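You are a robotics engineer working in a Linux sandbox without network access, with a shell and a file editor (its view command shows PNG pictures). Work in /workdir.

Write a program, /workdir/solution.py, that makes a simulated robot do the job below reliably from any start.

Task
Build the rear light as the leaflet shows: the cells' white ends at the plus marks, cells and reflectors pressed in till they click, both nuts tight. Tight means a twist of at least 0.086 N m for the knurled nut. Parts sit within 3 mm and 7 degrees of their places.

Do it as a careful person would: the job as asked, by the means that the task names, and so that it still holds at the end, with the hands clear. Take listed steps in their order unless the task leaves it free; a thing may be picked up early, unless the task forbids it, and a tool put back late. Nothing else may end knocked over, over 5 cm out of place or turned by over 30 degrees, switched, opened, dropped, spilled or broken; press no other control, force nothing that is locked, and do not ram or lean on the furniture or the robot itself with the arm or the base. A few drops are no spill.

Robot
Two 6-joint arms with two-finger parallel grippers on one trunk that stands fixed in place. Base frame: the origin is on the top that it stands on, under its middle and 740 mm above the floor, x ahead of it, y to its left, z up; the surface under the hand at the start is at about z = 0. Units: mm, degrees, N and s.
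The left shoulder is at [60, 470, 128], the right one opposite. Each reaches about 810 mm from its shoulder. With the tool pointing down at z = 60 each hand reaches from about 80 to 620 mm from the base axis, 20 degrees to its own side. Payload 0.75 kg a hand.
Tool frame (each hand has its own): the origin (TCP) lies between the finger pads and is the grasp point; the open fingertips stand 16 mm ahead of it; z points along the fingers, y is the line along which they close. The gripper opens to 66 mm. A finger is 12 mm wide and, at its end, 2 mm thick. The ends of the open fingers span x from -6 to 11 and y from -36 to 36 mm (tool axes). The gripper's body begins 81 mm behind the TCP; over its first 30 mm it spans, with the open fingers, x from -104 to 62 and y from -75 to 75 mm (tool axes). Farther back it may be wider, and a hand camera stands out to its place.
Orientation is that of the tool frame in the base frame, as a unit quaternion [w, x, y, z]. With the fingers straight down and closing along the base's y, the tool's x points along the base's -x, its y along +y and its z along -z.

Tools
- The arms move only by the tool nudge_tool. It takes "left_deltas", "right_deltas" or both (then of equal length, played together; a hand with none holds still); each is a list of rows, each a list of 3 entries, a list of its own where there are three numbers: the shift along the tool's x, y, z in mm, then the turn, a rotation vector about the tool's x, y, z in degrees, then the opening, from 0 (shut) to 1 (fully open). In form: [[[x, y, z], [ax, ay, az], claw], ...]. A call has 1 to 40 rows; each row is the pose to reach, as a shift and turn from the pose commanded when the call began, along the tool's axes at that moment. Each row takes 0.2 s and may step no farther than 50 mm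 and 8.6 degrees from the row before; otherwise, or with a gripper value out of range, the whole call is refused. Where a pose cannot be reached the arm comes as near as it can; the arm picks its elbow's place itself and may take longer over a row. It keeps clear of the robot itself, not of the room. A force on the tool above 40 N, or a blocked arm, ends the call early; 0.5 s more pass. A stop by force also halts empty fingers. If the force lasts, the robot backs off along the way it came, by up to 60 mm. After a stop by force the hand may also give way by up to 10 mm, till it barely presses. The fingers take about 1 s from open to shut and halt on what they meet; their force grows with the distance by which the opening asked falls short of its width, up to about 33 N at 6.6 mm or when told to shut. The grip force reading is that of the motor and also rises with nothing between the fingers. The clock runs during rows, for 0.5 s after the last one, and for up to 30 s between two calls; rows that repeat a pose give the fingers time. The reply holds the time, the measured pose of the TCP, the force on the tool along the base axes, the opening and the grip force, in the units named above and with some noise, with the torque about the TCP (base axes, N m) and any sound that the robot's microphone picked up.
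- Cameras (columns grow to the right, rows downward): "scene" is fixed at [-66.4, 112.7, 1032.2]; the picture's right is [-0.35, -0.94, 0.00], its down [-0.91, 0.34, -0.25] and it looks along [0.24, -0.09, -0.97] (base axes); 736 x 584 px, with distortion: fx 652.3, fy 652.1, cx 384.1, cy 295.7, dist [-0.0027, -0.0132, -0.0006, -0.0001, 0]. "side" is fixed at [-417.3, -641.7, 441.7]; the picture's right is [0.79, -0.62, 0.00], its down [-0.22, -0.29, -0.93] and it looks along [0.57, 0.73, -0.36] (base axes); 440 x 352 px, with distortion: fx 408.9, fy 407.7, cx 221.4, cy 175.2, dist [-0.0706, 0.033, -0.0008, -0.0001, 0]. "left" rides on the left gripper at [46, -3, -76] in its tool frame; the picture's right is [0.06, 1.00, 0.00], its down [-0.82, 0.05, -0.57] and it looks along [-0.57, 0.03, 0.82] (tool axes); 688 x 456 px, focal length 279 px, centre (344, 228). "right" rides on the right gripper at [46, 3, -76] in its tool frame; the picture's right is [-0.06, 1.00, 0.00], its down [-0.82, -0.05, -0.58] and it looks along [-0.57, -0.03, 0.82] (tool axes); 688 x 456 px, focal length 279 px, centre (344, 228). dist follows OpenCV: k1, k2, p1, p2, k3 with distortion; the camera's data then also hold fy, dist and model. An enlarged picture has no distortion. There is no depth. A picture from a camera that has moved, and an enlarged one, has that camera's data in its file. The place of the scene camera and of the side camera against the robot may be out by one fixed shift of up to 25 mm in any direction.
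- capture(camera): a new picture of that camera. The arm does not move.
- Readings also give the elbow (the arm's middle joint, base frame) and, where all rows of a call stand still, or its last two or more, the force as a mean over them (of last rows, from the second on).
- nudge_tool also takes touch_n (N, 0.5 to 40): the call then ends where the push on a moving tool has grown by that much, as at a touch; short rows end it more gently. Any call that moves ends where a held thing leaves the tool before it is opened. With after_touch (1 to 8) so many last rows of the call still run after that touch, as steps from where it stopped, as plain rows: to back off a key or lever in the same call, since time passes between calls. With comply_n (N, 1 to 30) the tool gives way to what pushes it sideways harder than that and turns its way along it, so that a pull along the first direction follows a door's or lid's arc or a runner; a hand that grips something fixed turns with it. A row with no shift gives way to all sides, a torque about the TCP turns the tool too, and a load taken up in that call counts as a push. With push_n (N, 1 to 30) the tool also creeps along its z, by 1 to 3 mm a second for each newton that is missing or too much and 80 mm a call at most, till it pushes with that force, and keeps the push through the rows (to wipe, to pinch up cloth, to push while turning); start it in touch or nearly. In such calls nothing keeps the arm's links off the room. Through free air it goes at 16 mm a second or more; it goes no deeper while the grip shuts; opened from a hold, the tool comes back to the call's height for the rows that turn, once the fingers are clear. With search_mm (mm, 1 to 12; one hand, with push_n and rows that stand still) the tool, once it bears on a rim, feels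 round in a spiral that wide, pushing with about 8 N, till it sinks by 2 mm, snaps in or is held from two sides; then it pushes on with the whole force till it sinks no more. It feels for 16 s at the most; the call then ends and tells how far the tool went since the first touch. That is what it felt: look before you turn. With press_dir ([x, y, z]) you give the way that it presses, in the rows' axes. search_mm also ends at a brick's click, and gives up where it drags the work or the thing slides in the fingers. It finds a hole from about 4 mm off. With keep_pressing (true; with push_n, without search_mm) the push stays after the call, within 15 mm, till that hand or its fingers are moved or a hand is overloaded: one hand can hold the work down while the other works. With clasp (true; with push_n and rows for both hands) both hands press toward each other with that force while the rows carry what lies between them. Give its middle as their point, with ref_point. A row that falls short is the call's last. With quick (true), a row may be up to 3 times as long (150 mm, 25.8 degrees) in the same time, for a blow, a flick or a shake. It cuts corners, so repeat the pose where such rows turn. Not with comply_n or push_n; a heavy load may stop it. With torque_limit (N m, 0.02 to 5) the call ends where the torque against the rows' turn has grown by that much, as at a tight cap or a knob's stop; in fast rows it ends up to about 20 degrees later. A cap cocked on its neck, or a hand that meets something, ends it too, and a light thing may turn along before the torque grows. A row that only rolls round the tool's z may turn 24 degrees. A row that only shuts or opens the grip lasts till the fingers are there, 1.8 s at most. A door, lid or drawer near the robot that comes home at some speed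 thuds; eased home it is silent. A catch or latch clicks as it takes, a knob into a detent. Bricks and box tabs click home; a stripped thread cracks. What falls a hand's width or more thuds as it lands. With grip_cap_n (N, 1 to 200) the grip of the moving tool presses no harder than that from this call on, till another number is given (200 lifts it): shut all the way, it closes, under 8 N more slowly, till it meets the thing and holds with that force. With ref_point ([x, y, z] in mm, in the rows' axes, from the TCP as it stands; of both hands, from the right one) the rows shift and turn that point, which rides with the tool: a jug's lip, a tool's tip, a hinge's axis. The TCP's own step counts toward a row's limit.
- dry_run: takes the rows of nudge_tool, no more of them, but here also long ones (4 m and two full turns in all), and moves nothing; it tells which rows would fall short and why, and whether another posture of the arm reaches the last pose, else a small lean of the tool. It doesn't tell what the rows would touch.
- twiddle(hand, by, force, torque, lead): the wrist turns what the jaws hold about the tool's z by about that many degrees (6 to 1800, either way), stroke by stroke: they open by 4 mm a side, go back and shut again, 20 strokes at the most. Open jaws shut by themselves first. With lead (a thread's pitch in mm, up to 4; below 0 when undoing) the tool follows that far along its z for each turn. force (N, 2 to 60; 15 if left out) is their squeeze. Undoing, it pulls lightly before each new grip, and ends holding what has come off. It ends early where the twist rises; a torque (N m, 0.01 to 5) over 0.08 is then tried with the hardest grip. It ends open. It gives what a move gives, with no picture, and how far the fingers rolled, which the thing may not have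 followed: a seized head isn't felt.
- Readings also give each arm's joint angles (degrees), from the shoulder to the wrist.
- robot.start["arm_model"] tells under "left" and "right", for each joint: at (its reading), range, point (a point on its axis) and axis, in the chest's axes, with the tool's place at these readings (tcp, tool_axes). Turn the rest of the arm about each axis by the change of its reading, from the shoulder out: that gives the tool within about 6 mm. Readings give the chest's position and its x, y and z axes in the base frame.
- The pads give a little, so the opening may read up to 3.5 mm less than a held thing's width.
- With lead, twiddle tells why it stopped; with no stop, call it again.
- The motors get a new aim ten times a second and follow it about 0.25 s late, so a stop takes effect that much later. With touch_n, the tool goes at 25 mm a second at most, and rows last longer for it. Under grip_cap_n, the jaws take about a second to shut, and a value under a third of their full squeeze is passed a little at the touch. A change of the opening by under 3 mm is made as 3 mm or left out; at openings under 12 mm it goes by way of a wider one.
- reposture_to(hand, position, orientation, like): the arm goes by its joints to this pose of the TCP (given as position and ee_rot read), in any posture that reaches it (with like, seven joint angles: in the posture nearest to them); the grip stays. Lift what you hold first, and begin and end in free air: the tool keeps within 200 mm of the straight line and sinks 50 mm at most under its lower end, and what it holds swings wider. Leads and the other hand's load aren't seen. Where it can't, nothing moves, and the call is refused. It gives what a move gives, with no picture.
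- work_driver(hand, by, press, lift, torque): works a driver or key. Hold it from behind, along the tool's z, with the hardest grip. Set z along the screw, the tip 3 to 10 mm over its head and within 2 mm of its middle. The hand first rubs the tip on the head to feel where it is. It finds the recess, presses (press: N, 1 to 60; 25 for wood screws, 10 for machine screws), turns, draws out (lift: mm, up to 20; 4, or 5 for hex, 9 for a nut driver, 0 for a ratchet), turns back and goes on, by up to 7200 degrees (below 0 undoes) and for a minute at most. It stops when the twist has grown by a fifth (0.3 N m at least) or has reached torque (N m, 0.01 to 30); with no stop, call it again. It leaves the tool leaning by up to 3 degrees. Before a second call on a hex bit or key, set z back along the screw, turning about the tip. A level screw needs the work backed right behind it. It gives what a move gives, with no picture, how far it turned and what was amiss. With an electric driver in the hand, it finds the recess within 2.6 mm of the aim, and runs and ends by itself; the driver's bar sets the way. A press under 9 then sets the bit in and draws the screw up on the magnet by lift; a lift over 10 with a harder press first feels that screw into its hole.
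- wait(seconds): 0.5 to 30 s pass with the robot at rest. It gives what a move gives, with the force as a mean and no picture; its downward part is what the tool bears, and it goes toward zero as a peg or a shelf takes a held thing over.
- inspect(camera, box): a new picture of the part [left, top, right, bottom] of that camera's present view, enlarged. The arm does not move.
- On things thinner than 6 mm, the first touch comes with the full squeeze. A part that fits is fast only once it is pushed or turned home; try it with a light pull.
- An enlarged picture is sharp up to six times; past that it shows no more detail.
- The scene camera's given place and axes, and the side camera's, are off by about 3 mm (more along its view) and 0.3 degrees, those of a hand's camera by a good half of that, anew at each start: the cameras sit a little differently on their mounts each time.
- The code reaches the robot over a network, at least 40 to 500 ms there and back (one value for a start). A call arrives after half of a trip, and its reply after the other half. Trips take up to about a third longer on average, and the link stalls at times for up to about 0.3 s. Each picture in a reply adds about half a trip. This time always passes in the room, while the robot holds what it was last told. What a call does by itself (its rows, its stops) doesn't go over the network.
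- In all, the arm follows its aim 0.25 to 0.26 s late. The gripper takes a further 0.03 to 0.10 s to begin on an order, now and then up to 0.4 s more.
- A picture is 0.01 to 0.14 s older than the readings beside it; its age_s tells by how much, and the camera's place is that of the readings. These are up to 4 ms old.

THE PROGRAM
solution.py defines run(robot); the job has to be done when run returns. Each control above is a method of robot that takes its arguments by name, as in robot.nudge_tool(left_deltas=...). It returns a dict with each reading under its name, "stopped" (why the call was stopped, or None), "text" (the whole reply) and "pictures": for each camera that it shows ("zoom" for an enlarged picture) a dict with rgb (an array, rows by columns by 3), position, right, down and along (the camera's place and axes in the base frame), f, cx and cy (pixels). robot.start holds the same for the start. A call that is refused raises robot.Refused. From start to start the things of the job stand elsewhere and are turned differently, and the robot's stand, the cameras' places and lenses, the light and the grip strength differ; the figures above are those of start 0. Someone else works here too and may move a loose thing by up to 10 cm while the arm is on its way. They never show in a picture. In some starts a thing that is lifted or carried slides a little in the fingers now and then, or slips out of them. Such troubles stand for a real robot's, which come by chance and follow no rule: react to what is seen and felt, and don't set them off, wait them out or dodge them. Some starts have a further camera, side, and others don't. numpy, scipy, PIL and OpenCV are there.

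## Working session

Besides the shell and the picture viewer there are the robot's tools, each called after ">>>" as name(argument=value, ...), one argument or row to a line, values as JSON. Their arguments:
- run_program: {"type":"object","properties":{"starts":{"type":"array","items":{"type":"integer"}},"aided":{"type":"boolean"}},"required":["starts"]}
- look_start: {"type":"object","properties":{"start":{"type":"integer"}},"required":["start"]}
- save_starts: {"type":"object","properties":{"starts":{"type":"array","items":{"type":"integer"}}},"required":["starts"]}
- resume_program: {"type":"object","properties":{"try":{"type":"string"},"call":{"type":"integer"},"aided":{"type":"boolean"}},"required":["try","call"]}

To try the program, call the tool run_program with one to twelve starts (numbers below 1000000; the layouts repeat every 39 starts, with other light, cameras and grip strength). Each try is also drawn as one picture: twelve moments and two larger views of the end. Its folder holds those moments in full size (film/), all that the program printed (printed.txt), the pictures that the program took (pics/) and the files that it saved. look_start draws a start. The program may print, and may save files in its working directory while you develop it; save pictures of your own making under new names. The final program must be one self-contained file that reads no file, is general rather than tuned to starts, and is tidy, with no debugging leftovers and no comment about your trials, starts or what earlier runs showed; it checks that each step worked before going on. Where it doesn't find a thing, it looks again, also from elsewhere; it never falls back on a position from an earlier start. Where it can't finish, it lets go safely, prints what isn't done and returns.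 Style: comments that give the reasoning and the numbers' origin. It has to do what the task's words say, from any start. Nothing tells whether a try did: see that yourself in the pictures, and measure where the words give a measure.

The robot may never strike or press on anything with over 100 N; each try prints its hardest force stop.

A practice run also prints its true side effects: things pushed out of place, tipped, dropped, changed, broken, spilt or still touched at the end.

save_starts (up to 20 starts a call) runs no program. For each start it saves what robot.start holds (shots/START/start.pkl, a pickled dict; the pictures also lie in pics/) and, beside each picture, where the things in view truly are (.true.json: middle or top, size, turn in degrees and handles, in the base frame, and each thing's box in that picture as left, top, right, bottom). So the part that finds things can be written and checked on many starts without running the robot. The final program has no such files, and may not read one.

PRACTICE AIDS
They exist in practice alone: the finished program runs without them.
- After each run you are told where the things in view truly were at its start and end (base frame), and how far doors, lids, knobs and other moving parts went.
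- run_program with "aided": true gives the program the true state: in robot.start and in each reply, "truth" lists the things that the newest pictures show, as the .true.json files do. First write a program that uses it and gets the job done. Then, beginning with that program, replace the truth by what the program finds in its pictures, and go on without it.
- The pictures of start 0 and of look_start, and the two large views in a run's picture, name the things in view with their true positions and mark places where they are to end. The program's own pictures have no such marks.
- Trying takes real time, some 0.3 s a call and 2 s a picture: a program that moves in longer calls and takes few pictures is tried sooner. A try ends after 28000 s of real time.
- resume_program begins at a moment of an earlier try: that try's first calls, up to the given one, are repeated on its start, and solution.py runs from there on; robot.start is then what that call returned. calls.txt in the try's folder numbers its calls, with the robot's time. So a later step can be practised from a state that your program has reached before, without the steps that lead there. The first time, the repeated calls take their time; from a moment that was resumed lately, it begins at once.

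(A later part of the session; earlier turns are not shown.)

```bash
cd /workdir && cut -c1-130 runs/$(ls runs | tail -1)/printed.txt
```

```text
### 270 -20 plain start
   start 10.8 [-0.98 -0.13 23.18  0.07  0.03] dq [-0.05  1.99  0.34  0.01  0.06  0.25] F [ 10.1 -21.7   2.2]
   sink 11.7 [-1.68  0.38 19.68  0.07  0.05] dq [-0.01  1.82  0.73  0.02 -0.16  0.25] F [  9.3 -22.3   2.2]
   sink 12.5 [-1.29 -0.39 19.1  -0.2  -0.07] dq [-0.01  1.79  0.33  0.02 -0.02  0.25] F [  8.3 -20.3   1.8]
   sink 13.3 [-1.76  0.54 14.98 -0.01  0.02] dq [-0.01  1.75  0.61  0.02 -0.06  0.25] F [  8.9 -21.4   1.9]
   sink 14.1 [-1.39 -0.07 13.98 -0.19 -0.1 ] dq [-0.    1.74  0.24 -0.01  0.1   0.25] F [  8.5 -18.2   2.8]
   sink 15.1 [-1.62  0.78  8.99 -0.02 -0.03] dq [-0.01  1.74  0.63 -0.02 -0.1   0.25] F [  6.7 -14.4  -0.4]
   sink 16.1 [-1.59  0.24  7.68 -0.19 -0.1 ] dq [ 0.    1.71  0.36 -0.01  0.02  0.25] F [  7.3 -18.7   1.9]
   sink 17.1 [-1.7   0.56  4.28 -0.17 -0.09] dq [ 0.    1.68  0.5  -0.01 -0.06  0.25] F [  7.9 -18.8   1.8]
   sink 18.1 [-1.71  0.59  2.6  -0.24 -0.12] dq [ 0.    1.6   0.38 -0.01  0.06  0.25] F [  7.4 -17.1   1.8]
   fing 19.4 [-1.79  0.64  2.59 -0.25 -0.13] dq [ 0.01  1.57  0.43 -0.01  0.02 -0.15] F [  5.4  -12.47   0.44]
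   fing 20.6 [-2.2   1.08  2.88 -0.14 -0.07] dq [ 0.03  1.53  0.45 -0.    0.17 -0.15] F [ 2.27 -4.46 -2.05]
### 270 -20 comply start
   start 23.2 [ 0.83  2.04 20.67  0.56  0.03] dq [ 0.14 -0.11  0.82  0.    0.02  0.35] F [ 0.1 -1.9  4.4]
   sink 24.0 [ 0.62  2.27 16.59  0.66  0.07] dq [ 0.15 -0.07  0.95  0.01 -0.05  0.35] F [ 1.8 -2.7  4.5]
   sink 24.8 [ 0.81  1.98 14.8   0.57  0.03] dq [ 0.14 -0.06  0.71  0.    0.09  0.34] F [ 1.3 -2.2  5.2]
   sink 25.7 [ 0.51  2.39 10.5   0.67  0.08] dq [ 0.16 -0.07  0.98  0.01 -0.07  0.34] F [ 1.8 -3.3  4.5]
   sink 26.6 [0.62 2.18 8.28 0.6  0.05] dq [ 0.15 -0.08  0.84  0.01  0.    0.34] F [ 0.8 -2.2  4.6]
   sink 27.6 [0.64 2.52 5.58 0.66 0.07] dq [ 0.14 -0.1   0.82  0.    0.11  0.34] F [-1.   0.2  3.9]
   sink 28.6 [ 1.01  2.16  2.89  0.51 -0.  ] dq [ 0.12 -0.12  0.79 -0.   -0.01  0.34] F [-0.2 -2.1  4.7]
   sink 29.6 [ 0.7   2.59 -0.79  0.62  0.05] dq [ 0.13 -0.11  0.92 -0.   -0.01  0.33] F [ 1.7 -3.1  5. ]
   sink 30.6 [ 0.9   2.3  -3.1   0.53  0.01] dq [ 0.12 -0.13  0.81 -0.    0.    0.33] F [ 0.5 -1.2  4.4]
   fing 31.8 [ 0.79  2.89 -5.2   0.63  0.05] dq [ 0.11 -0.13  1.22 -0.01 -0.29 -0.07] F [ 1.17 -2.95  3.87]
   fing 33.0 [ 0.61  3.06 -5.82  0.73  0.09] dq [ 0.12 -0.07  1.23 -0.   -0.26 -0.07] F [-2.82  5.53  0.75]
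### 270 -20 take up
   start 36.0 [-0.99 -0.35 22.28 -0.2   0.01] dq [-0.17  1.5   1.42  0.29 -0.64 -0.45] F [  9.6 -22.5   1.8]
   taken 36.9 [-0.59  0.16 22.49 -0.11 -0.16] dq [-0.15  0.52  1.52  0.1  -0.65 -0.45] F [-1.2  4.5 -1.9]
   sink 37.7 [-0.49 -0.04 20.5  -0.15 -0.18] dq [-0.16  0.57  1.25  0.1  -0.47 -0.46] F [  4.6 -10.6   3.3]
   sink 38.5 [-0.2  -0.6  18.5  -0.32 -0.25] dq [-0.16  0.58  1.02  0.09 -0.44 -0.46] F [ 3.5 -9.   3.1]
   sink 39.3 [-0.58  0.06 14.38 -0.12 -0.16] dq [-0.15  0.61  1.18  0.1  -0.42 -0.46] F [  4.2 -11.4   3.1]
   sink 40.1 [-0.58 -0.14 11.58 -0.2  -0.19] dq [-0.14  0.61  1.14  0.1  -0.46 -0.46] F [ 4.1 -9.9  3.1]
   sink 41.1 [-0.09 -0.16  9.68 -0.29 -0.25] dq [-0.19  0.57  1.01  0.09 -0.39 -0.46] F [ 3.8 -9.3  3.3]
   sink 42.1 [-0.77  0.33  5.98 -0.18 -0.18] dq [-0.15  0.54  1.2   0.1  -0.42 -0.47] F [ 3.8 -7.2  2.9]
   sink 43.1 [-0.69  0.18  3.59 -0.22 -0.2 ] dq [-0.15  0.55  1.06  0.1  -0.34 -0.47] F [ 3.7 -8.5  4. ]
   sink 44.2 [-0.88  0.26  0.79 -0.24 -0.21] dq [-0.13  0.51  1.1   0.11 -0.36 -0.47] F [ 3.6 -9.2  3.5]
   fing 45.4 [-0.79  0.18 -0.51 -0.31 -0.24] dq [-0.14  0.5   1.37  0.1  -0.69 -0.47] F [ 4.5  -9.74  3.18]
   fing 46.6 [-2.27  1.26 -0.42  0.12 -0.15] dq [-0.    0.48  1.39  0.02 -0.26 -0.27] F [-2.05  5.28 -1.48]
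### 260 60 plain start
   start 51.6 [-1.88  2.45 18.87  0.3   0.14] dq [-0.16 -0.34  1.47 -0.01 -0.83 -0.15] F [ 0.7 -1.6  4.8]
   sink 52.4 [-1.7   2.47 16.7   0.26  0.11] dq [-0.18 -0.39  1.39 -0.02 -0.75 -0.15] F [ 0.8 -0.8  5.2]
   sink 53.2 [-1.98  2.54 13.17  0.23  0.11] dq [-0.16 -0.4   1.52 -0.01 -0.89 -0.15] F [ 0.6 -0.9  4.7]
   sink 54.0 [-2.22  2.8   8.9   0.51  0.34] dq [-0.18 -0.16  1.4   0.08 -0.66 -0.15] F [-2.   4.4  0.9]
   sink 54.9 [-2.11  2.68  6.88  0.68  0.41] dq [-0.19 -0.05  1.03  0.08 -0.23 -0.15] F [-0.9  0.6  4.1]
   sink 55.9 [-2.09  2.35  3.07  0.7   0.43] dq [-0.17  0.07  1.    0.08 -0.29 -0.15] F [ 1.3 -2.1  4. ]
   sink 56.9 [-2.19  2.65  0.99  0.69  0.43] dq [-0.18 -0.03  0.98  0.08 -0.18 -0.15] F [ 1.  -1.6  5.8]
   sink 57.9 [-2.08  2.05 -2.41  0.69  0.43] dq [-0.16  0.11  0.84  0.09 -0.17 -0.15] F [ 1.3 -2.3  4.6]
   sink 58.9 [-2.09  2.26 -5.13  0.6   0.39] dq [-0.17  0.    0.96  0.09 -0.28 -0.15] F [ 0.6 -1.3  4.5]
   fing 59.9 [-2.2   2.75 -6.63  0.61  0.38] dq [-0.18  0.    1.26  0.08 -0.58 -0.15] F [ 1.73 -2.53  4.1 ]
   fing 61.1 [-2.2   2.76 -6.82  0.63  0.39] dq [-0.18  0.02  1.26  0.08 -0.59 -0.15] F [-0.15  1.29  2.71]
### 260 60 comply start
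   start 64.3 [-0.47  2.34 18.88  0.61  0.08] dq [ 0.14 -0.17  1.5   0.   -0.83 -0.05] F [ 0.3 -1.5  3.8]
   sink 65.2 [-0.3   2.38 16.38  0.59  0.06] dq [ 0.12 -0.19  1.43 -0.01 -0.77 -0.05] F [ 0.6 -0.8  4.4]
   sink 66.0 [-0.29  2.27 12.98  0.64  0.09] dq [ 0.13 -0.1   1.38 -0.   -0.75 -0.05] F [ 0.8 -1.1  3.2]
   sink 66.8 [-0.39  2.28 10.67  0.57  0.06] dq [ 0.14 -0.19  1.37  0.   -0.74 -0.05] F [ 0.1 -1.5  4.2]
   sink 67.6 [-0.48  2.45  7.57  0.55  0.05] dq [ 0.14 -0.22  1.45  0.   -0.8  -0.05] F [ 0.8 -2.7  4.4]
   sink 68.6 [-0.56  2.55  3.79  0.69  0.03] dq [ 0.17 -0.11  1.43 -0.08 -0.78 -0.06] F [ 1.2 -1.3  4.9]
   sink 69.6 [-0.47  2.28  0.89  0.7   0.03] dq [ 0.18 -0.05  1.32 -0.08 -0.72 -0.06] F [ 0.4 -1.1  4.6]
   sink 70.6 [-0.36  2.25 -2.62  0.64  0.01] dq [ 0.17 -0.04  1.4  -0.08 -0.88 -0.06] F [ 0.6 -0.5  4.7]
   sink 71.6 [-0.28  2.28 -5.22  0.58 -0.03] dq [ 0.16 -0.09  1.42 -0.09 -0.91 -0.06] F [-0.1 -2.3  4.3]
   fing 72.8 [-0.57  2.56 -6.41  0.62  0.31] dq [ 0.05  0.03  1.46  0.21 -0.88 -0.26] F [-0.34  0.34  3.73]
   fing 74.1 [-0.58  2.57 -6.7   0.65  0.32] dq [ 0.05  0.06  1.47  0.21 -0.89 -0.26] F [ 0.16 -0.92  3.46]
### 260 60 take up
   start 77.1 [-0.61  2.57 18.79  0.39  0.16] dq [ 0.07 -0.16  1.75  0.18 -1.09 -0.04] F [ 0.  -1.2  4.2]
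   taken 77.9 [-0.69  2.53 18.46  0.4   0.17] dq [ 0.08 -0.13  1.78  0.18 -1.13 -0.04] F [-0.5 -1.   3.5]
   sink 78.7 [-0.86  2.57 15.09  0.42  0.23] dq [ 0.08 -0.09  1.79  0.22 -1.14 -0.04] F [ 0.9 -0.9  4.3]
   sink 79.5 [-0.48  2.17 12.59  0.4   0.21] dq [ 0.06 -0.02  1.59  0.22 -1.04 -0.05] F [ 0.5 -1.6  4.6]
   sink 80.4 [-0.47  2.26  9.49  0.36  0.19] dq [ 0.06 -0.04  1.64  0.21 -1.11 -0.05] F [ 1.  -1.   4.4]
   sink 81.2 [-0.76  2.45  6.27  0.42  0.22] dq [ 0.08 -0.03  1.66  0.22 -1.08 -0.05] F [ 0.7 -1.2  4.6]
   sink 82.2 [-0.37  2.25  3.48  0.44  0.22] dq [ 0.05  0.05  1.5   0.21 -0.98 -0.05] F [ 0.6 -1.8  4.4]
   sink 83.2 [-0.38  2.18  0.18  0.45  0.23] dq [ 0.05  0.1   1.49  0.21 -1.01 -0.05] F [-0.1 -1.3  4.7]
   sink 84.2 [-0.57  2.46 -2.41  0.38  0.2 ] dq [ 0.06 -0.02  1.6   0.22 -1.07 -0.05] F [ 0.9 -2.1  4.2]
   sink 85.2 [-0.57  2.55 -6.62  0.45  0.23] dq [ 0.05  0.1   1.65  0.21 -1.17 -0.06] F [ 1.  -1.3  4.1]
   fing 86.4 [-0.56  2.44 -7.22  0.39  0.2 ] dq [ 0.06  0.11  1.76  0.22 -1.36 -0.06] F [ 0.5  -1.61  3.74]
   fing 87.7 [-0.08  3.26 -7.32  0.57  0.07] dq [ 0.04  0.09  1.82  0.01 -1.28 -0.06] F [-0.4   1.55  2.08]
### 330 150 plain start
   start 91.9 [-0.78 -0.53 18.17  0.17  0.13] dq [-0.06  0.38  1.14 -0.1  -1.22  0.11] F [ 1.2 -1.2  5.3]
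   sink 92.7 [-0.98 -0.06 14.96  0.18  0.13] dq [-0.07  0.34  1.26 -0.11 -1.28  0.11] F [ 0.4 -1.3  4.2]
   sink 93.5 [-1.27  0.05 12.18  0.17  0.13] dq [-0.06  0.28  1.3  -0.1  -1.28  0.11] F [ 1.1 -1.1  4. ]
   sink 94.3 [-0.48 -0.65  9.27  0.11  0.07] dq [-0.07  0.41  1.08 -0.11 -1.28  0.11] F [ 1.  -0.5  5.1]
   sink 95.1 [-0.69 -0.72  6.67  0.11  0.08] dq [-0.05  0.38  1.05 -0.1  -1.21  0.11] F [ 0.9 -1.6  3.9]
   sink 96.2 [-1.27 -0.34  3.56  0.17  0.15] dq [-0.03  0.35  1.14 -0.09 -1.17  0.12] F [ 0.4 -0.8  4.7]
   sink 97.2 [-1.5   0.48 -0.91  0.34  0.27] dq [-0.07  0.48  1.25 -0.11 -1.2   0.12] F [-0.1  1.4  4.3]
   sink 98.2 [-1.17 -0.43 -3.01  0.15  0.13] dq [-0.03  0.43  1.14 -0.09 -1.27  0.12] F [ 1.8 -1.4  4.3]
   sink 99.2 [-1.48 -0.02 -6.02  0.17  0.14] dq [-0.03  0.37  1.24 -0.09 -1.3   0.12] F [ 1.4 -2.4  4.5]
   fing 100.4 [-2.39  0.68 -8.31  0.51  0.54] dq [-0.04  0.68  1.24  0.   -1.1   0.12] F [-1.85  1.89  2.61]
   fing 101.6 [-2.59  0.58 -8.41  0.46  0.61] dq [-0.05  0.69  1.25  0.1  -1.1   0.12] F [-1.73  2.26  2.11]
### 330 150 comply start
   start 104.7 [-0.98  0.16 20.17 -0.22 -0.31] dq [ 0.34  0.27  1.65 -0.2  -1.7   0.17] F [ 1.6 -0.6  4.2]
   sink 105.5 [-1.17  0.16 16.59 -0.21 -0.3 ] dq [ 0.36  0.32  1.7  -0.19 -1.78  0.17] F [ 0.6 -1.4  4.3]
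   sink 106.3 [-1.07  0.25 13.47 -0.19 -0.29] dq [ 0.35  0.36  1.67 -0.2  -1.77  0.17] F [ 0.7 -1.3  4.6]
   sink 107.1 [-1.08  0.17 10.68 -0.22 -0.31] dq [ 0.35  0.35  1.66 -0.2  -1.79  0.17] F [ 0.4 -0.6  4.3]
   sink 107.9 [-1.09  0.38  7.49 -0.2  -0.3 ] dq [ 0.34  0.37  1.68 -0.2  -1.8   0.17] F [ 1.5 -1.4  3.9]
   sink 108.9 [-1.08  0.64  4.68 -0.23 -0.34] dq [ 0.32  0.31  1.74 -0.21 -1.85  0.17] F [ 1.1 -0.9  4.4]
   sink 109.9 [-0.99 -0.02  0.91 -0.17 -0.26] dq [ 0.36  0.54  1.54 -0.2  -1.79  0.17] F [ 1.2 -2.   3.8]
   sink 111.0 [-1.06  0.15 -1.53 -0.24 -0.32] dq [ 0.35  0.43  1.6  -0.2  -1.83  0.17] F [ 0.4 -1.5  3.8]
   sink 112.0 [-1.27  0.36 -4.13 -0.22 -0.3 ] dq [ 0.35  0.38  1.6  -0.2  -1.75  0.07] F [ 1.1 -0.9  3.6]
   fing 113.2 [-1.64  0.36 -4.65 -0.38  0.05] dq [ 0.21  0.44  1.62  0.23 -1.73 -0.23] F [-0.66  0.23  3.33]
   fing 114.4 [-1.06  0.97 -5.73 -0.17 -0.01] dq [ 0.19  0.59  1.61  0.02 -1.75  0.27] F [-1.14  1.44  2.94]
### 330 150 take up
   start 117.4 [-3.19 -0.04 21.3  -0.09  0.02] dq [ 0.12  0.09  1.59 -0.01 -1.21  0.42] F [ 0.8 -1.1  5.1]
   taken 118.2 [-3.3   0.06 21.07 -0.06  0.04] dq [ 0.12  0.1   1.62 -0.01 -1.22  0.42] F [ 1.4 -1.1  4. ]
   sink 119.1 [-3.38 -0.61 18.38 -0.14  0.01] dq [ 0.17  0.12  1.52  0.01 -1.22  0.42] F [ 1.5 -1.2  5.3]
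   sink 119.9 [-3.58 -0.13 15.77 -0.07  0.05] dq [ 0.16  0.07  1.53  0.   -1.1   0.43] F [ 1.2 -1.3  4.2]
   sink 120.7 [-3.48 -0.23 12.6  -0.06  0.06] dq [ 0.16  0.13  1.48  0.   -1.1   0.43] F [ 1.1 -0.2  5.1]
   sink 121.5 [-3.86  0.15  9.67 -0.07  0.05] dq [ 0.16  0.04  1.61  0.01 -1.15  0.43] F [ 0.5 -1.3  4.8]
   sink 122.5 [-3.66 -0.05  6.56 -0.07  0.05] dq [ 0.16  0.11  1.53  0.   -1.14  0.43] F [ 0.9 -0.9  4.4]
   sink 123.5 [-3.68 -0.21  3.49 -0.1   0.03] dq [ 0.17  0.13  1.52  0.01 -1.19  0.43] F [ 2.1 -1.6  4.2]
   sink 124.6 [-3.87 -0.13  0.39 -0.13  0.02] dq [ 0.18  0.1   1.6   0.01 -1.26  0.43] F [ 1.3 -1.1  4.4]
   sink 125.6 [-3.76 -0.24 -2.52 -0.14  0.01] dq [ 0.18  0.13  1.54  0.01 -1.24  0.43] F [ 1.1 -0.4  4.9]
   fing 126.8 [-3.76 -0.36 -3.41 -0.15 -0.14] dq [ 0.24  0.16  1.69 -0.1  -1.53  0.43] F [ 1.43 -1.63  4.08]
   fing 128.0 [-4.4   0.29 -4.52  0.14  0.11] dq [ 0.25  0.32  1.67 -0.1  -1.29  0.43] F [-0.51  0.46  2.43]
time: 129.2
left_position: [325.2, 150.8, 55.5]
left_ee_rot: [0.0, 0.764, -0.645, -0.003]
left_ft_force: [-0.3, 1.3, -0.8]
left_mean force: [-0.15, 0.22, -0.4]
left_torque: [-0.15, -0.19, -0.05]
left_opening: 66.0
left_gripper_force: 0.0
left_joint angles: [50.3, 18.2, 0.0, 99.5, 0.0, 62.6, 149.9]
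left_elbow: [156.1, 354.2, 393.9]
right_position: [307.1, -647.9, 253.2]
right_ee_rot: [0.005, -0.001, 1.0, -0.001]
right_ft_force: [0.2, 1.0, 0.5]
right_mean force: [-0.09, -0.32, 0.09]
right_torque: [0.01, -0.01, 0.02]
right_opening: 66.0
right_gripper_force: 0.2
right_joint angles: [-35.9, -10.6, 0.0, 97.0, 0.2, 93.1, -36.0]
right_elbow: [63.1, -471.9, 434.1]
left joints allow a turn about the tool's z of: [320.0, -20.0]
chest position: [-0.1, 0.1, 128.1]
chest axes: [[1.0, 0.0, 0.0], [0.0, 1.0, 0.0], [0.0, 0.0, 1.0]]
```

```bash
cd /workdir && rm -rf src_old5 && cp -r src src_old5 && cat dev/sub.py && sed -n 140,200p runs/028_start76/printed.txt | cut -c1-180; sed -n 372,394p runs/028_start76/printed.txt | cut -c1-180
```

```text
def sub(path, a, b, n=1):
    path = '/workdir/' + path
    s = open(path).read(); assert s.count(a) >= 1, (path, a); open(path, 'w').write(s.replace(a, b, n))
   held right [ 2.11 -0.1  19.07] lean 0 open 56.9
== put_in right cover[303.   8.] | call 322 t 483.3 real 335
   [50] check_hand cover share 0.82 n 139 strain 0.2 moved [ 0.05  0.02  0.05  0.02  0.04 -0.08]
   [51] sight_holder holder share 0.00 n 0 strain 0.0 moved [0. 0. 0. 0. 0. 0.]
   come_down False calls 24 miss [1.94 5.17 0.44]
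   [52] check_hand cover share 0.84 n 142 strain 0.1 moved [-0.    0.01  0.04 -0.   -0.01 -0.05]
   come_down False calls 28 miss [0.83 2.23 0.31]
   [53] check_hand cover share 0.80 n 136 strain 0.0 moved [-0.    0.01 -0.01  0.03  0.01 -0.01]
      lower d 6.0 push 0: part [ 0.26  0.35 65.52] tilt [-0.21 -0.3 ] yaw -179.9 F [10.5 18.9  0.4] open 56.9
      lower d 6.0 push 0: part [-0.07  0.07 61.16] tilt [-0.22 -0.34] yaw -179.9 F [ 9.6 17.5  0.9] open 56.9
      lower d 6.0 push 0: part [ 0.27  0.28 58.55] tilt [-0.32 -0.51] yaw -179.9 F [ 8.9 15.6  1.4] open 56.9
      lower d 0.0 push 3: part [-0.05  0.33 57.85] tilt [-0.31 -0.52] yaw -179.9 F [ 5.2  9.2 -1.7] open 56.9
      lower d 0.0 push 6: part [-0.77 -0.96 56.54] tilt [-0.17 -0.25] yaw -180.0 F [2.2 3.6 0.2] open 56.9
      lower d 6.0 push 6: part [-1.4  -2.37 50.34] tilt [-0.09 -0.09] yaw 180.0 F [0.5 1.5 0.3] open 56.9
      lower d 6.0 push 6: part [-0.11 -0.64 48.57] tilt [-0.47 -0.6 ] yaw -179.9 F [3.8 6.5 4. ] open 56.9
      lower d 0.0 push 9: part [-0.13 -0.68 48.07] tilt [-0.42 -0.51] yaw -180.0 F [-5.9 -9.  -3.6] open 56.9
      lower d 0.0 push 12: part [-0.24 -0.61 47.68] tilt [-0.41 -0.49] yaw -180.0 F [4.2 8.5 5.7] open 56.9
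      lower d 0.0 push 15: part [-0.15 -0.88 45.31] tilt [-0.44 -0.29] yaw 180.0 F [-3.6 -5.2  1.4] open 56.9
      lower d 6.0 push 15: part [-0.23 -1.04 43.98] tilt [-0.43 -0.28] yaw 180.0 F [ 3.8  5.9 12.8] open 56.9
the cover does not go in; trying again
== recover  | call 392 t 569.7 real 399
== step  | call 395 t 575.2 real 402
== put_in right cover[303.   8.] | call 395 t 575.2 real 402
   [54] check_hand cover share 0.82 n 140 strain 1.4 moved [-0.08 -0.36 -0.26  5.28 -0.38 -0.44]
   [55] sight_holder holder share 0.00 n 0 strain 0.0 moved [0. 0. 0. 0. 0. 0.]
   come_down True calls 13 miss [0.29 1.17 0.13]
   [56] check_hand cover share 0.84 n 143 strain 0.0 moved [ 0.01  0.   -0.02  0.01 -0.01  0.01]
      lower d 6.0 push 0: part [-0.32 -0.64 62.71] tilt [-0.01 -0.03] yaw -179.8 F [1.3 1.6 3.5] open 56.9
      lower d 6.0 push 0: part [-0.56 -0.47 55.21] tilt [0.03 0.04] yaw -179.8 F [2.  1.9 3. ] open 56.9
      lower d 6.0 push 0: part [ 0.32  0.28 49.1 ] tilt [-0.06 -0.05] yaw -179.7 F [0.5 1.3 4.3] open 56.9
      lower d 6.0 push 0: part [ 0.21 -0.74 42.9 ] tilt [-0.09 -0.08] yaw -179.6 F [-1.8 -1.6  3.4] open 56.9
      lower d 6.0 push 0: part [ 0.38 -0.35 37.7 ] tilt [-0.08 -0.05] yaw -179.6 F [1.4 1.7 6. ] open 56.9
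      lower d 1.3 push 0: part [ 0.42 -0.38 37.5 ] tilt [-0.01 -0.1 ] yaw -179.7 F [ 5.8  8.8 10.2] open 56.9
      lower d 0.0 push 3: part [ 0.42 -0.38 37.5 ] tilt [-0.01 -0.1 ] yaw -179.7 F [-0.4 -1.2  9.8] open 56.9
      lower d 0.0 push 6: part [ 0.44 -0.32 37.5 ] tilt [-0.06 -0.19] yaw -179.7 F [ 6.2 10.7 14.8] open 56.9
== make_fast cover[303.   8.] | call 425 t 610.3 real 426
== inspect_seat cover[303.   8.] | call 425 t 610.3 real 426
   [57] sight_holder holder share 0.48 n 70 strain 0.7 moved [-0.04 -0.21 -0.13  0.04 -0.01  0.05]
   [58] check_place cover share 0.82 n 145 strain 0.6 moved [ 0.26 -0.11 -0.47  0.14  0.39  0.03]
   seat [  -0.42   -0.27   37.48    0.34    0.13 -179.77] offset [ 0.5  -0.42  0.43] ([310.0, 9.0, 49.0], -90.0, 0)
== step  | call 430 t 613.5 real 429
== take knurled nut[ 205. -163.] | call 435 t 613.5 real 433
   [59] measure nut share 0.93 n 88 strain 0.3 moved [-0.55  0.06  0.25  0.02  0.01  0.01]
   [60] measure nut share 0.99 n 94 strain 0.6 moved [ 0.25 -0.17  0.52 -0.08  0.03  0.02]
   come_down True calls 4 miss [0.38 0.49 0.12]
      lower d 6.0 push 0: tips [ -95.32 -171.24    9.  ] tilt [-0.07  0.08] yaw 0.1 F [2.3 1.  4.9] open 27.8
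      lower d 6.0 push 0: tips [ -95.3  -171.88    2.79] tilt [-0.08  0.03] yaw 0.2 F [0.9 1.3 4.9] open 27.8
   [61] check_hand nut share 0.90 n 53 strain 0.4 moved [ 0.09  0.4  -0.29  0.12 -0.11 -0.08]
   held right [ 1.91  0.08 18.01] lean 0 open 16.6
== put_in right knurled nut[303. -53.] | call 450 t 637.0 real 444
   t 640.1 call 451 REPLY stopped in row 4 (right hand): the held thing left the tool; the commanded pose is now the measured one
stopped in row 4 (right hand): the held thing left the tool; the commanded pose is now the measured one; trying again
== recover  | call 451 t 640.1 real 446
   t 641.3 call 452 REPLY stopped in row 1 (right hand): the held thing left the tool; the commanded pose is now the measured one
stopped in row 1 (right hand): the held thing left the tool; the commanded pose is now the measured one; trying again
== recover  | call 452 t 641.3 real 446
== step  | call 456 t 646.9 real 448
== survey  | call 456 t 646.9 real 448
    [('holder', [303.0, 8.0, 0.0], 1.0), ('leaflet', [514.0, -98.0, 0.0], 0.83), ('tray', [364.0, 227.0, 0.0], 0.66), ('diode bo', [302.0, 8.0, 29.0], 0.83), ('mirror c', [303.0, 7
== take knurled nut[138. -99.] | call 474 t 654.5 real 467
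   [62] measure nut share 0.98 n 92 strain 0.4 moved [-0.24 -0.29  0.27 -0.04  0.    0.  ]
   held right [ 1.05  0.09 20.15] lean 8 open 42.6
== put_in right reflector[303.  42.] | call 876 t 1317.2 real 893
   [106] check_hand reflector share 0.95 n 58 strain 0.4 moved [-0.14  0.07 -0.19 -0.01 -0.35 -0.12]
   [107] sight_holder holder share 0.60 n 88 strain 0.3 moved [ 0.   -0.13  0.01  0.02  0.01  0.01]
   come_down True calls 21 miss [0.68 1.11 0.23]
   [108] check_hand reflector share 0.95 n 58 strain 0.1 moved [ 0.03  0.   -0.03  0.12  0.02  0.01]
   [109] check_cover cover share 0.79 n 117 strain 0.6 moved [ 0.16  0.24  0.06 -0.03  0.06 -0.04]
   come_down True calls 18 miss [0.62 0.74 0.27]
   [110] check_hand reflector share 0.95 n 58 strain 0.9 moved [ 0.07 -0.53  0.59  2.07 -0.34  0.38]
   [111] check_cover cover share 0.80 n 120 strain 0.9 moved [-0.22 -0.42 -0.31 -0.01  0.01  0.04]
      lower d 5.3 push 0: part [ 1.03 35.36 58.18] tilt [-0.05 -2.3 ] yaw 0.3 F [2.2 2.3 8.4] open 41.9
      lower d 0.0 push 3: part [ 1.18 35.59 58.2 ] tilt [-0.16 -2.33] yaw 0.3 F [1.4 2.5 8.6] open 41.9
      lower d 0.0 push 6: part [ 1.18 35.57 58.08] tilt [-0.11 -2.28] yaw 0.1 F [ 1.2  1.3 11.4] open 41.9
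== make_fast reflector[303.  42.] | call 930 t 1385.3 real 959
== inspect_seat reflector[303.  42.] | call 930 t 1385.3 real 959
   [112] sight_holder holder share 0.67 n 118 strain 0.4 moved [ 0.16  0.03  0.03 -0.01  0.02  0.  ]
   [113] check_place reflector share 0.99 n 87 strain 1.9 moved [ 0.69 -1.06 -0.96  1.55 -0.48  0.35]
   seat [ 0.44 34.99 57.65  0.46 -1.46 -0.02] offset [1.23 0.82 1.63] ([310.0, 46.0, 64.0], 90.0, 2)
== press_home reflector[303.  42.] | call 933 t 1386.4 real 961
   come_down True calls 5 miss [ 0.8  -0.43  0.44]
      lower d 6.0 push 0: tips [ 3.05 30.26 68.48] tilt [-0.08  0.68] yaw -60.1 F [ 2.3 -4.6 10.4] open 0.0
      lower d 0.0 push 3: tips [ 3.05 30.26 68.48] tilt [-0.08  0.68] yaw -60.1 F [ 2.  -2.7  8.9] open 0.0
      lower d 0.0 push 6: tips [ 3.03 30.59 68.49] tilt [-0.04  0.6 ] yaw -60.1 F [ 1.  -1.7  9.2] open 0.0
```

```bash
cd /workdir && ls -d src_old5 && diff -r src src_old5 && echo same; sed -n 14,34p runs/028_start47/printed.txt | cut -c1-220; sed -n 196,215p runs/028_start76/printed.txt | cut -c1-420
```

```text
src_old5
same
   come_down True calls 6 miss [1.1  0.74 0.38]
      lower d 6.0 push 0: tips [153.91 191.06  12.59] tilt [-0.18  0.21] yaw 55.1 F [ 0.9 -0.9  5.2] open 44.0
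      lower d 6.0 push 0: tips [153.6  191.07   6.28] tilt [-0.09  0.24] yaw 55.2 F [ 1.4 -0.4  5. ] open 44.0
      lower d 4.8 push 0: tips [153.46 191.26   1.04] tilt [-0.12  0.26] yaw 55.1 F [ 1.7 -0.2  4.7] open 44.0
   [9] check_hand board share 0.86 n 124 strain 2.4 moved [ 0.15 -2.05  2.97 -0.63 -0.09  0.04]
   held left [ 3.6   0.15 20.5 ] lean 0 open 33.4
== put_in left diode board[261.  -3.] | call 45 t 80.6 real 82
   t 83.7 call 47 REPLY stopped in row 1 (left hand): the held thing left the tool; the commanded pose is now the measured one
stopped in row 1 (left hand): the held thing left the tool; the commanded pose is now the measured one; trying again
== recover  | call 47 t 83.7 real 84
== step  | call 51 t 89.4 real 87
== survey  | call 51 t 89.4 real 87
    [('holder', [261.0, -3.0, 0.0], 1.0), ('leaflet', [492.0, 39.0, 0.0], 0.83), ('tray', [320.0, 216.0, 0.0], 0.7), ('cover', [365.0, -212.0, 0.0], 0.8), ('diode bo', [412.0, 185.0, 0.0], 0.82), ('reflecto', [194.0, -30
== take diode board[412. 185.] | call 64 t 97.4 real 105
   [10] measure board share 0.94 n 133 strain 0.2 moved [-0.3   0.31  0.06  0.05 -0.1   0.2 ]
   [11] measure board share 0.92 n 130 strain 0.2 moved [ 0.15  0.14 -0.04  0.01  0.08 -0.03]
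   come_down True calls 5 miss [ 0.95 -0.1   0.31]
      lower d 6.0 push 0: tips [153.01 188.87  12.06] tilt [-0.09  0.14] yaw 57.4 F [ 2.3 -0.9  3.7] open 43.6
      lower d 6.0 push 0: tips [152.74 189.41   6.47] tilt [-0.03  0.09] yaw 57.4 F [ 2. -2.  4.] open 43.6
      lower d 5.0 push 0: tips [152.42 189.82   1.9 ] tilt [0.03 0.03] yaw 57.4 F [-0.3 -0.5  3.5] open 43.6
   [12] check_hand board share 0.84 n 121 strain 0.6 moved [ 0.16 -0.52  0.36  0.31  0.27 -0.08]
== step  | call 456 t 646.9 real 448
== survey  | call 456 t 646.9 real 448
    [('holder', [303.0, 8.0, 0.0], 1.0), ('leaflet', [514.0, -98.0, 0.0], 0.83), ('tray', [364.0, 227.0, 0.0], 0.66), ('diode bo', [302.0, 8.0, 29.0], 0.83), ('mirror c', [303.0, 7.0, 39.0], 0.89), ('cell', [303.0, 46.0, 39.0], 0.88), ('cell', [303.0, -30.0, 39.0], 0.73), ('cover', [303.0, 8.0, 37.0], 0.75), ('reflecto', [118.0, -331.0, 0.0], 0.79), ('reflecto', [126.0, -207.0, 0.0], 0.73), ('knurled ', [138.0, -99.0
== take knurled nut[138. -99.] | call 474 t 654.5 real 467
   [62] measure nut share 0.98 n 92 strain 0.4 moved [-0.24 -0.29  0.27 -0.04  0.    0.  ]
   [63] measure nut share 1.00 n 94 strain 0.4 moved [ 0.18  0.08  0.45  0.02 -0.01 -0.01]
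   come_down True calls 4 miss [ 0.23 -0.17  0.28]
      lower d 6.0 push 0: tips [-163.14 -107.44    9.19] tilt [-0.04  0.15] yaw 0.3 F [-0.3  0.2  4.7] open 27.3
      lower d 6.0 push 0: tips [-163.02 -107.87    3.31] tilt [-0.02  0.18] yaw 0.3 F [0.5 2.4 4.8] open 27.3
   [64] check_hand nut share 1.00 n 59 strain 0.4 moved [ 0.12  0.46  0.01 -0.23  0.02  0.01]
   held right [ 1.3   0.1  18.82] lean 1 open 16.4
== put_in right knurled nut[303. -53.] | call 490 t 687.7 real 479
   [65] check_hand nut share 1.00 n 59 strain 0.2 moved [-0.01  0.08 -0.15 -0.13 -0.08 -0.06]
   [66] sight_holder holder share 0.66 n 96 strain 0.8 moved [-0.34 -0.02 -0.15  0.02 -0.   -0.  ]
   come_down True calls 20 miss [0.54 1.3  0.3 ]
   [67] check_hand nut share 1.00 n 59 strain 0.1 moved [ 0.01 -0.07  0.13  0.26  0.04  0.03]
   come_down True calls 19 miss [ 0.73 -0.26  0.35]
   [68] check_hand nut share 1.00 n 59 strain 0.0 moved [-0.   -0.01  0.02  0.1  -0.03 -0.02]
   come_down True calls 15 miss [0.43 0.   0.36]
   [69] check_hand nut share 1.00 n 59 strain 0.1 moved [ 0.02  0.01 -0.09  0.04  0.04  0.03]
```

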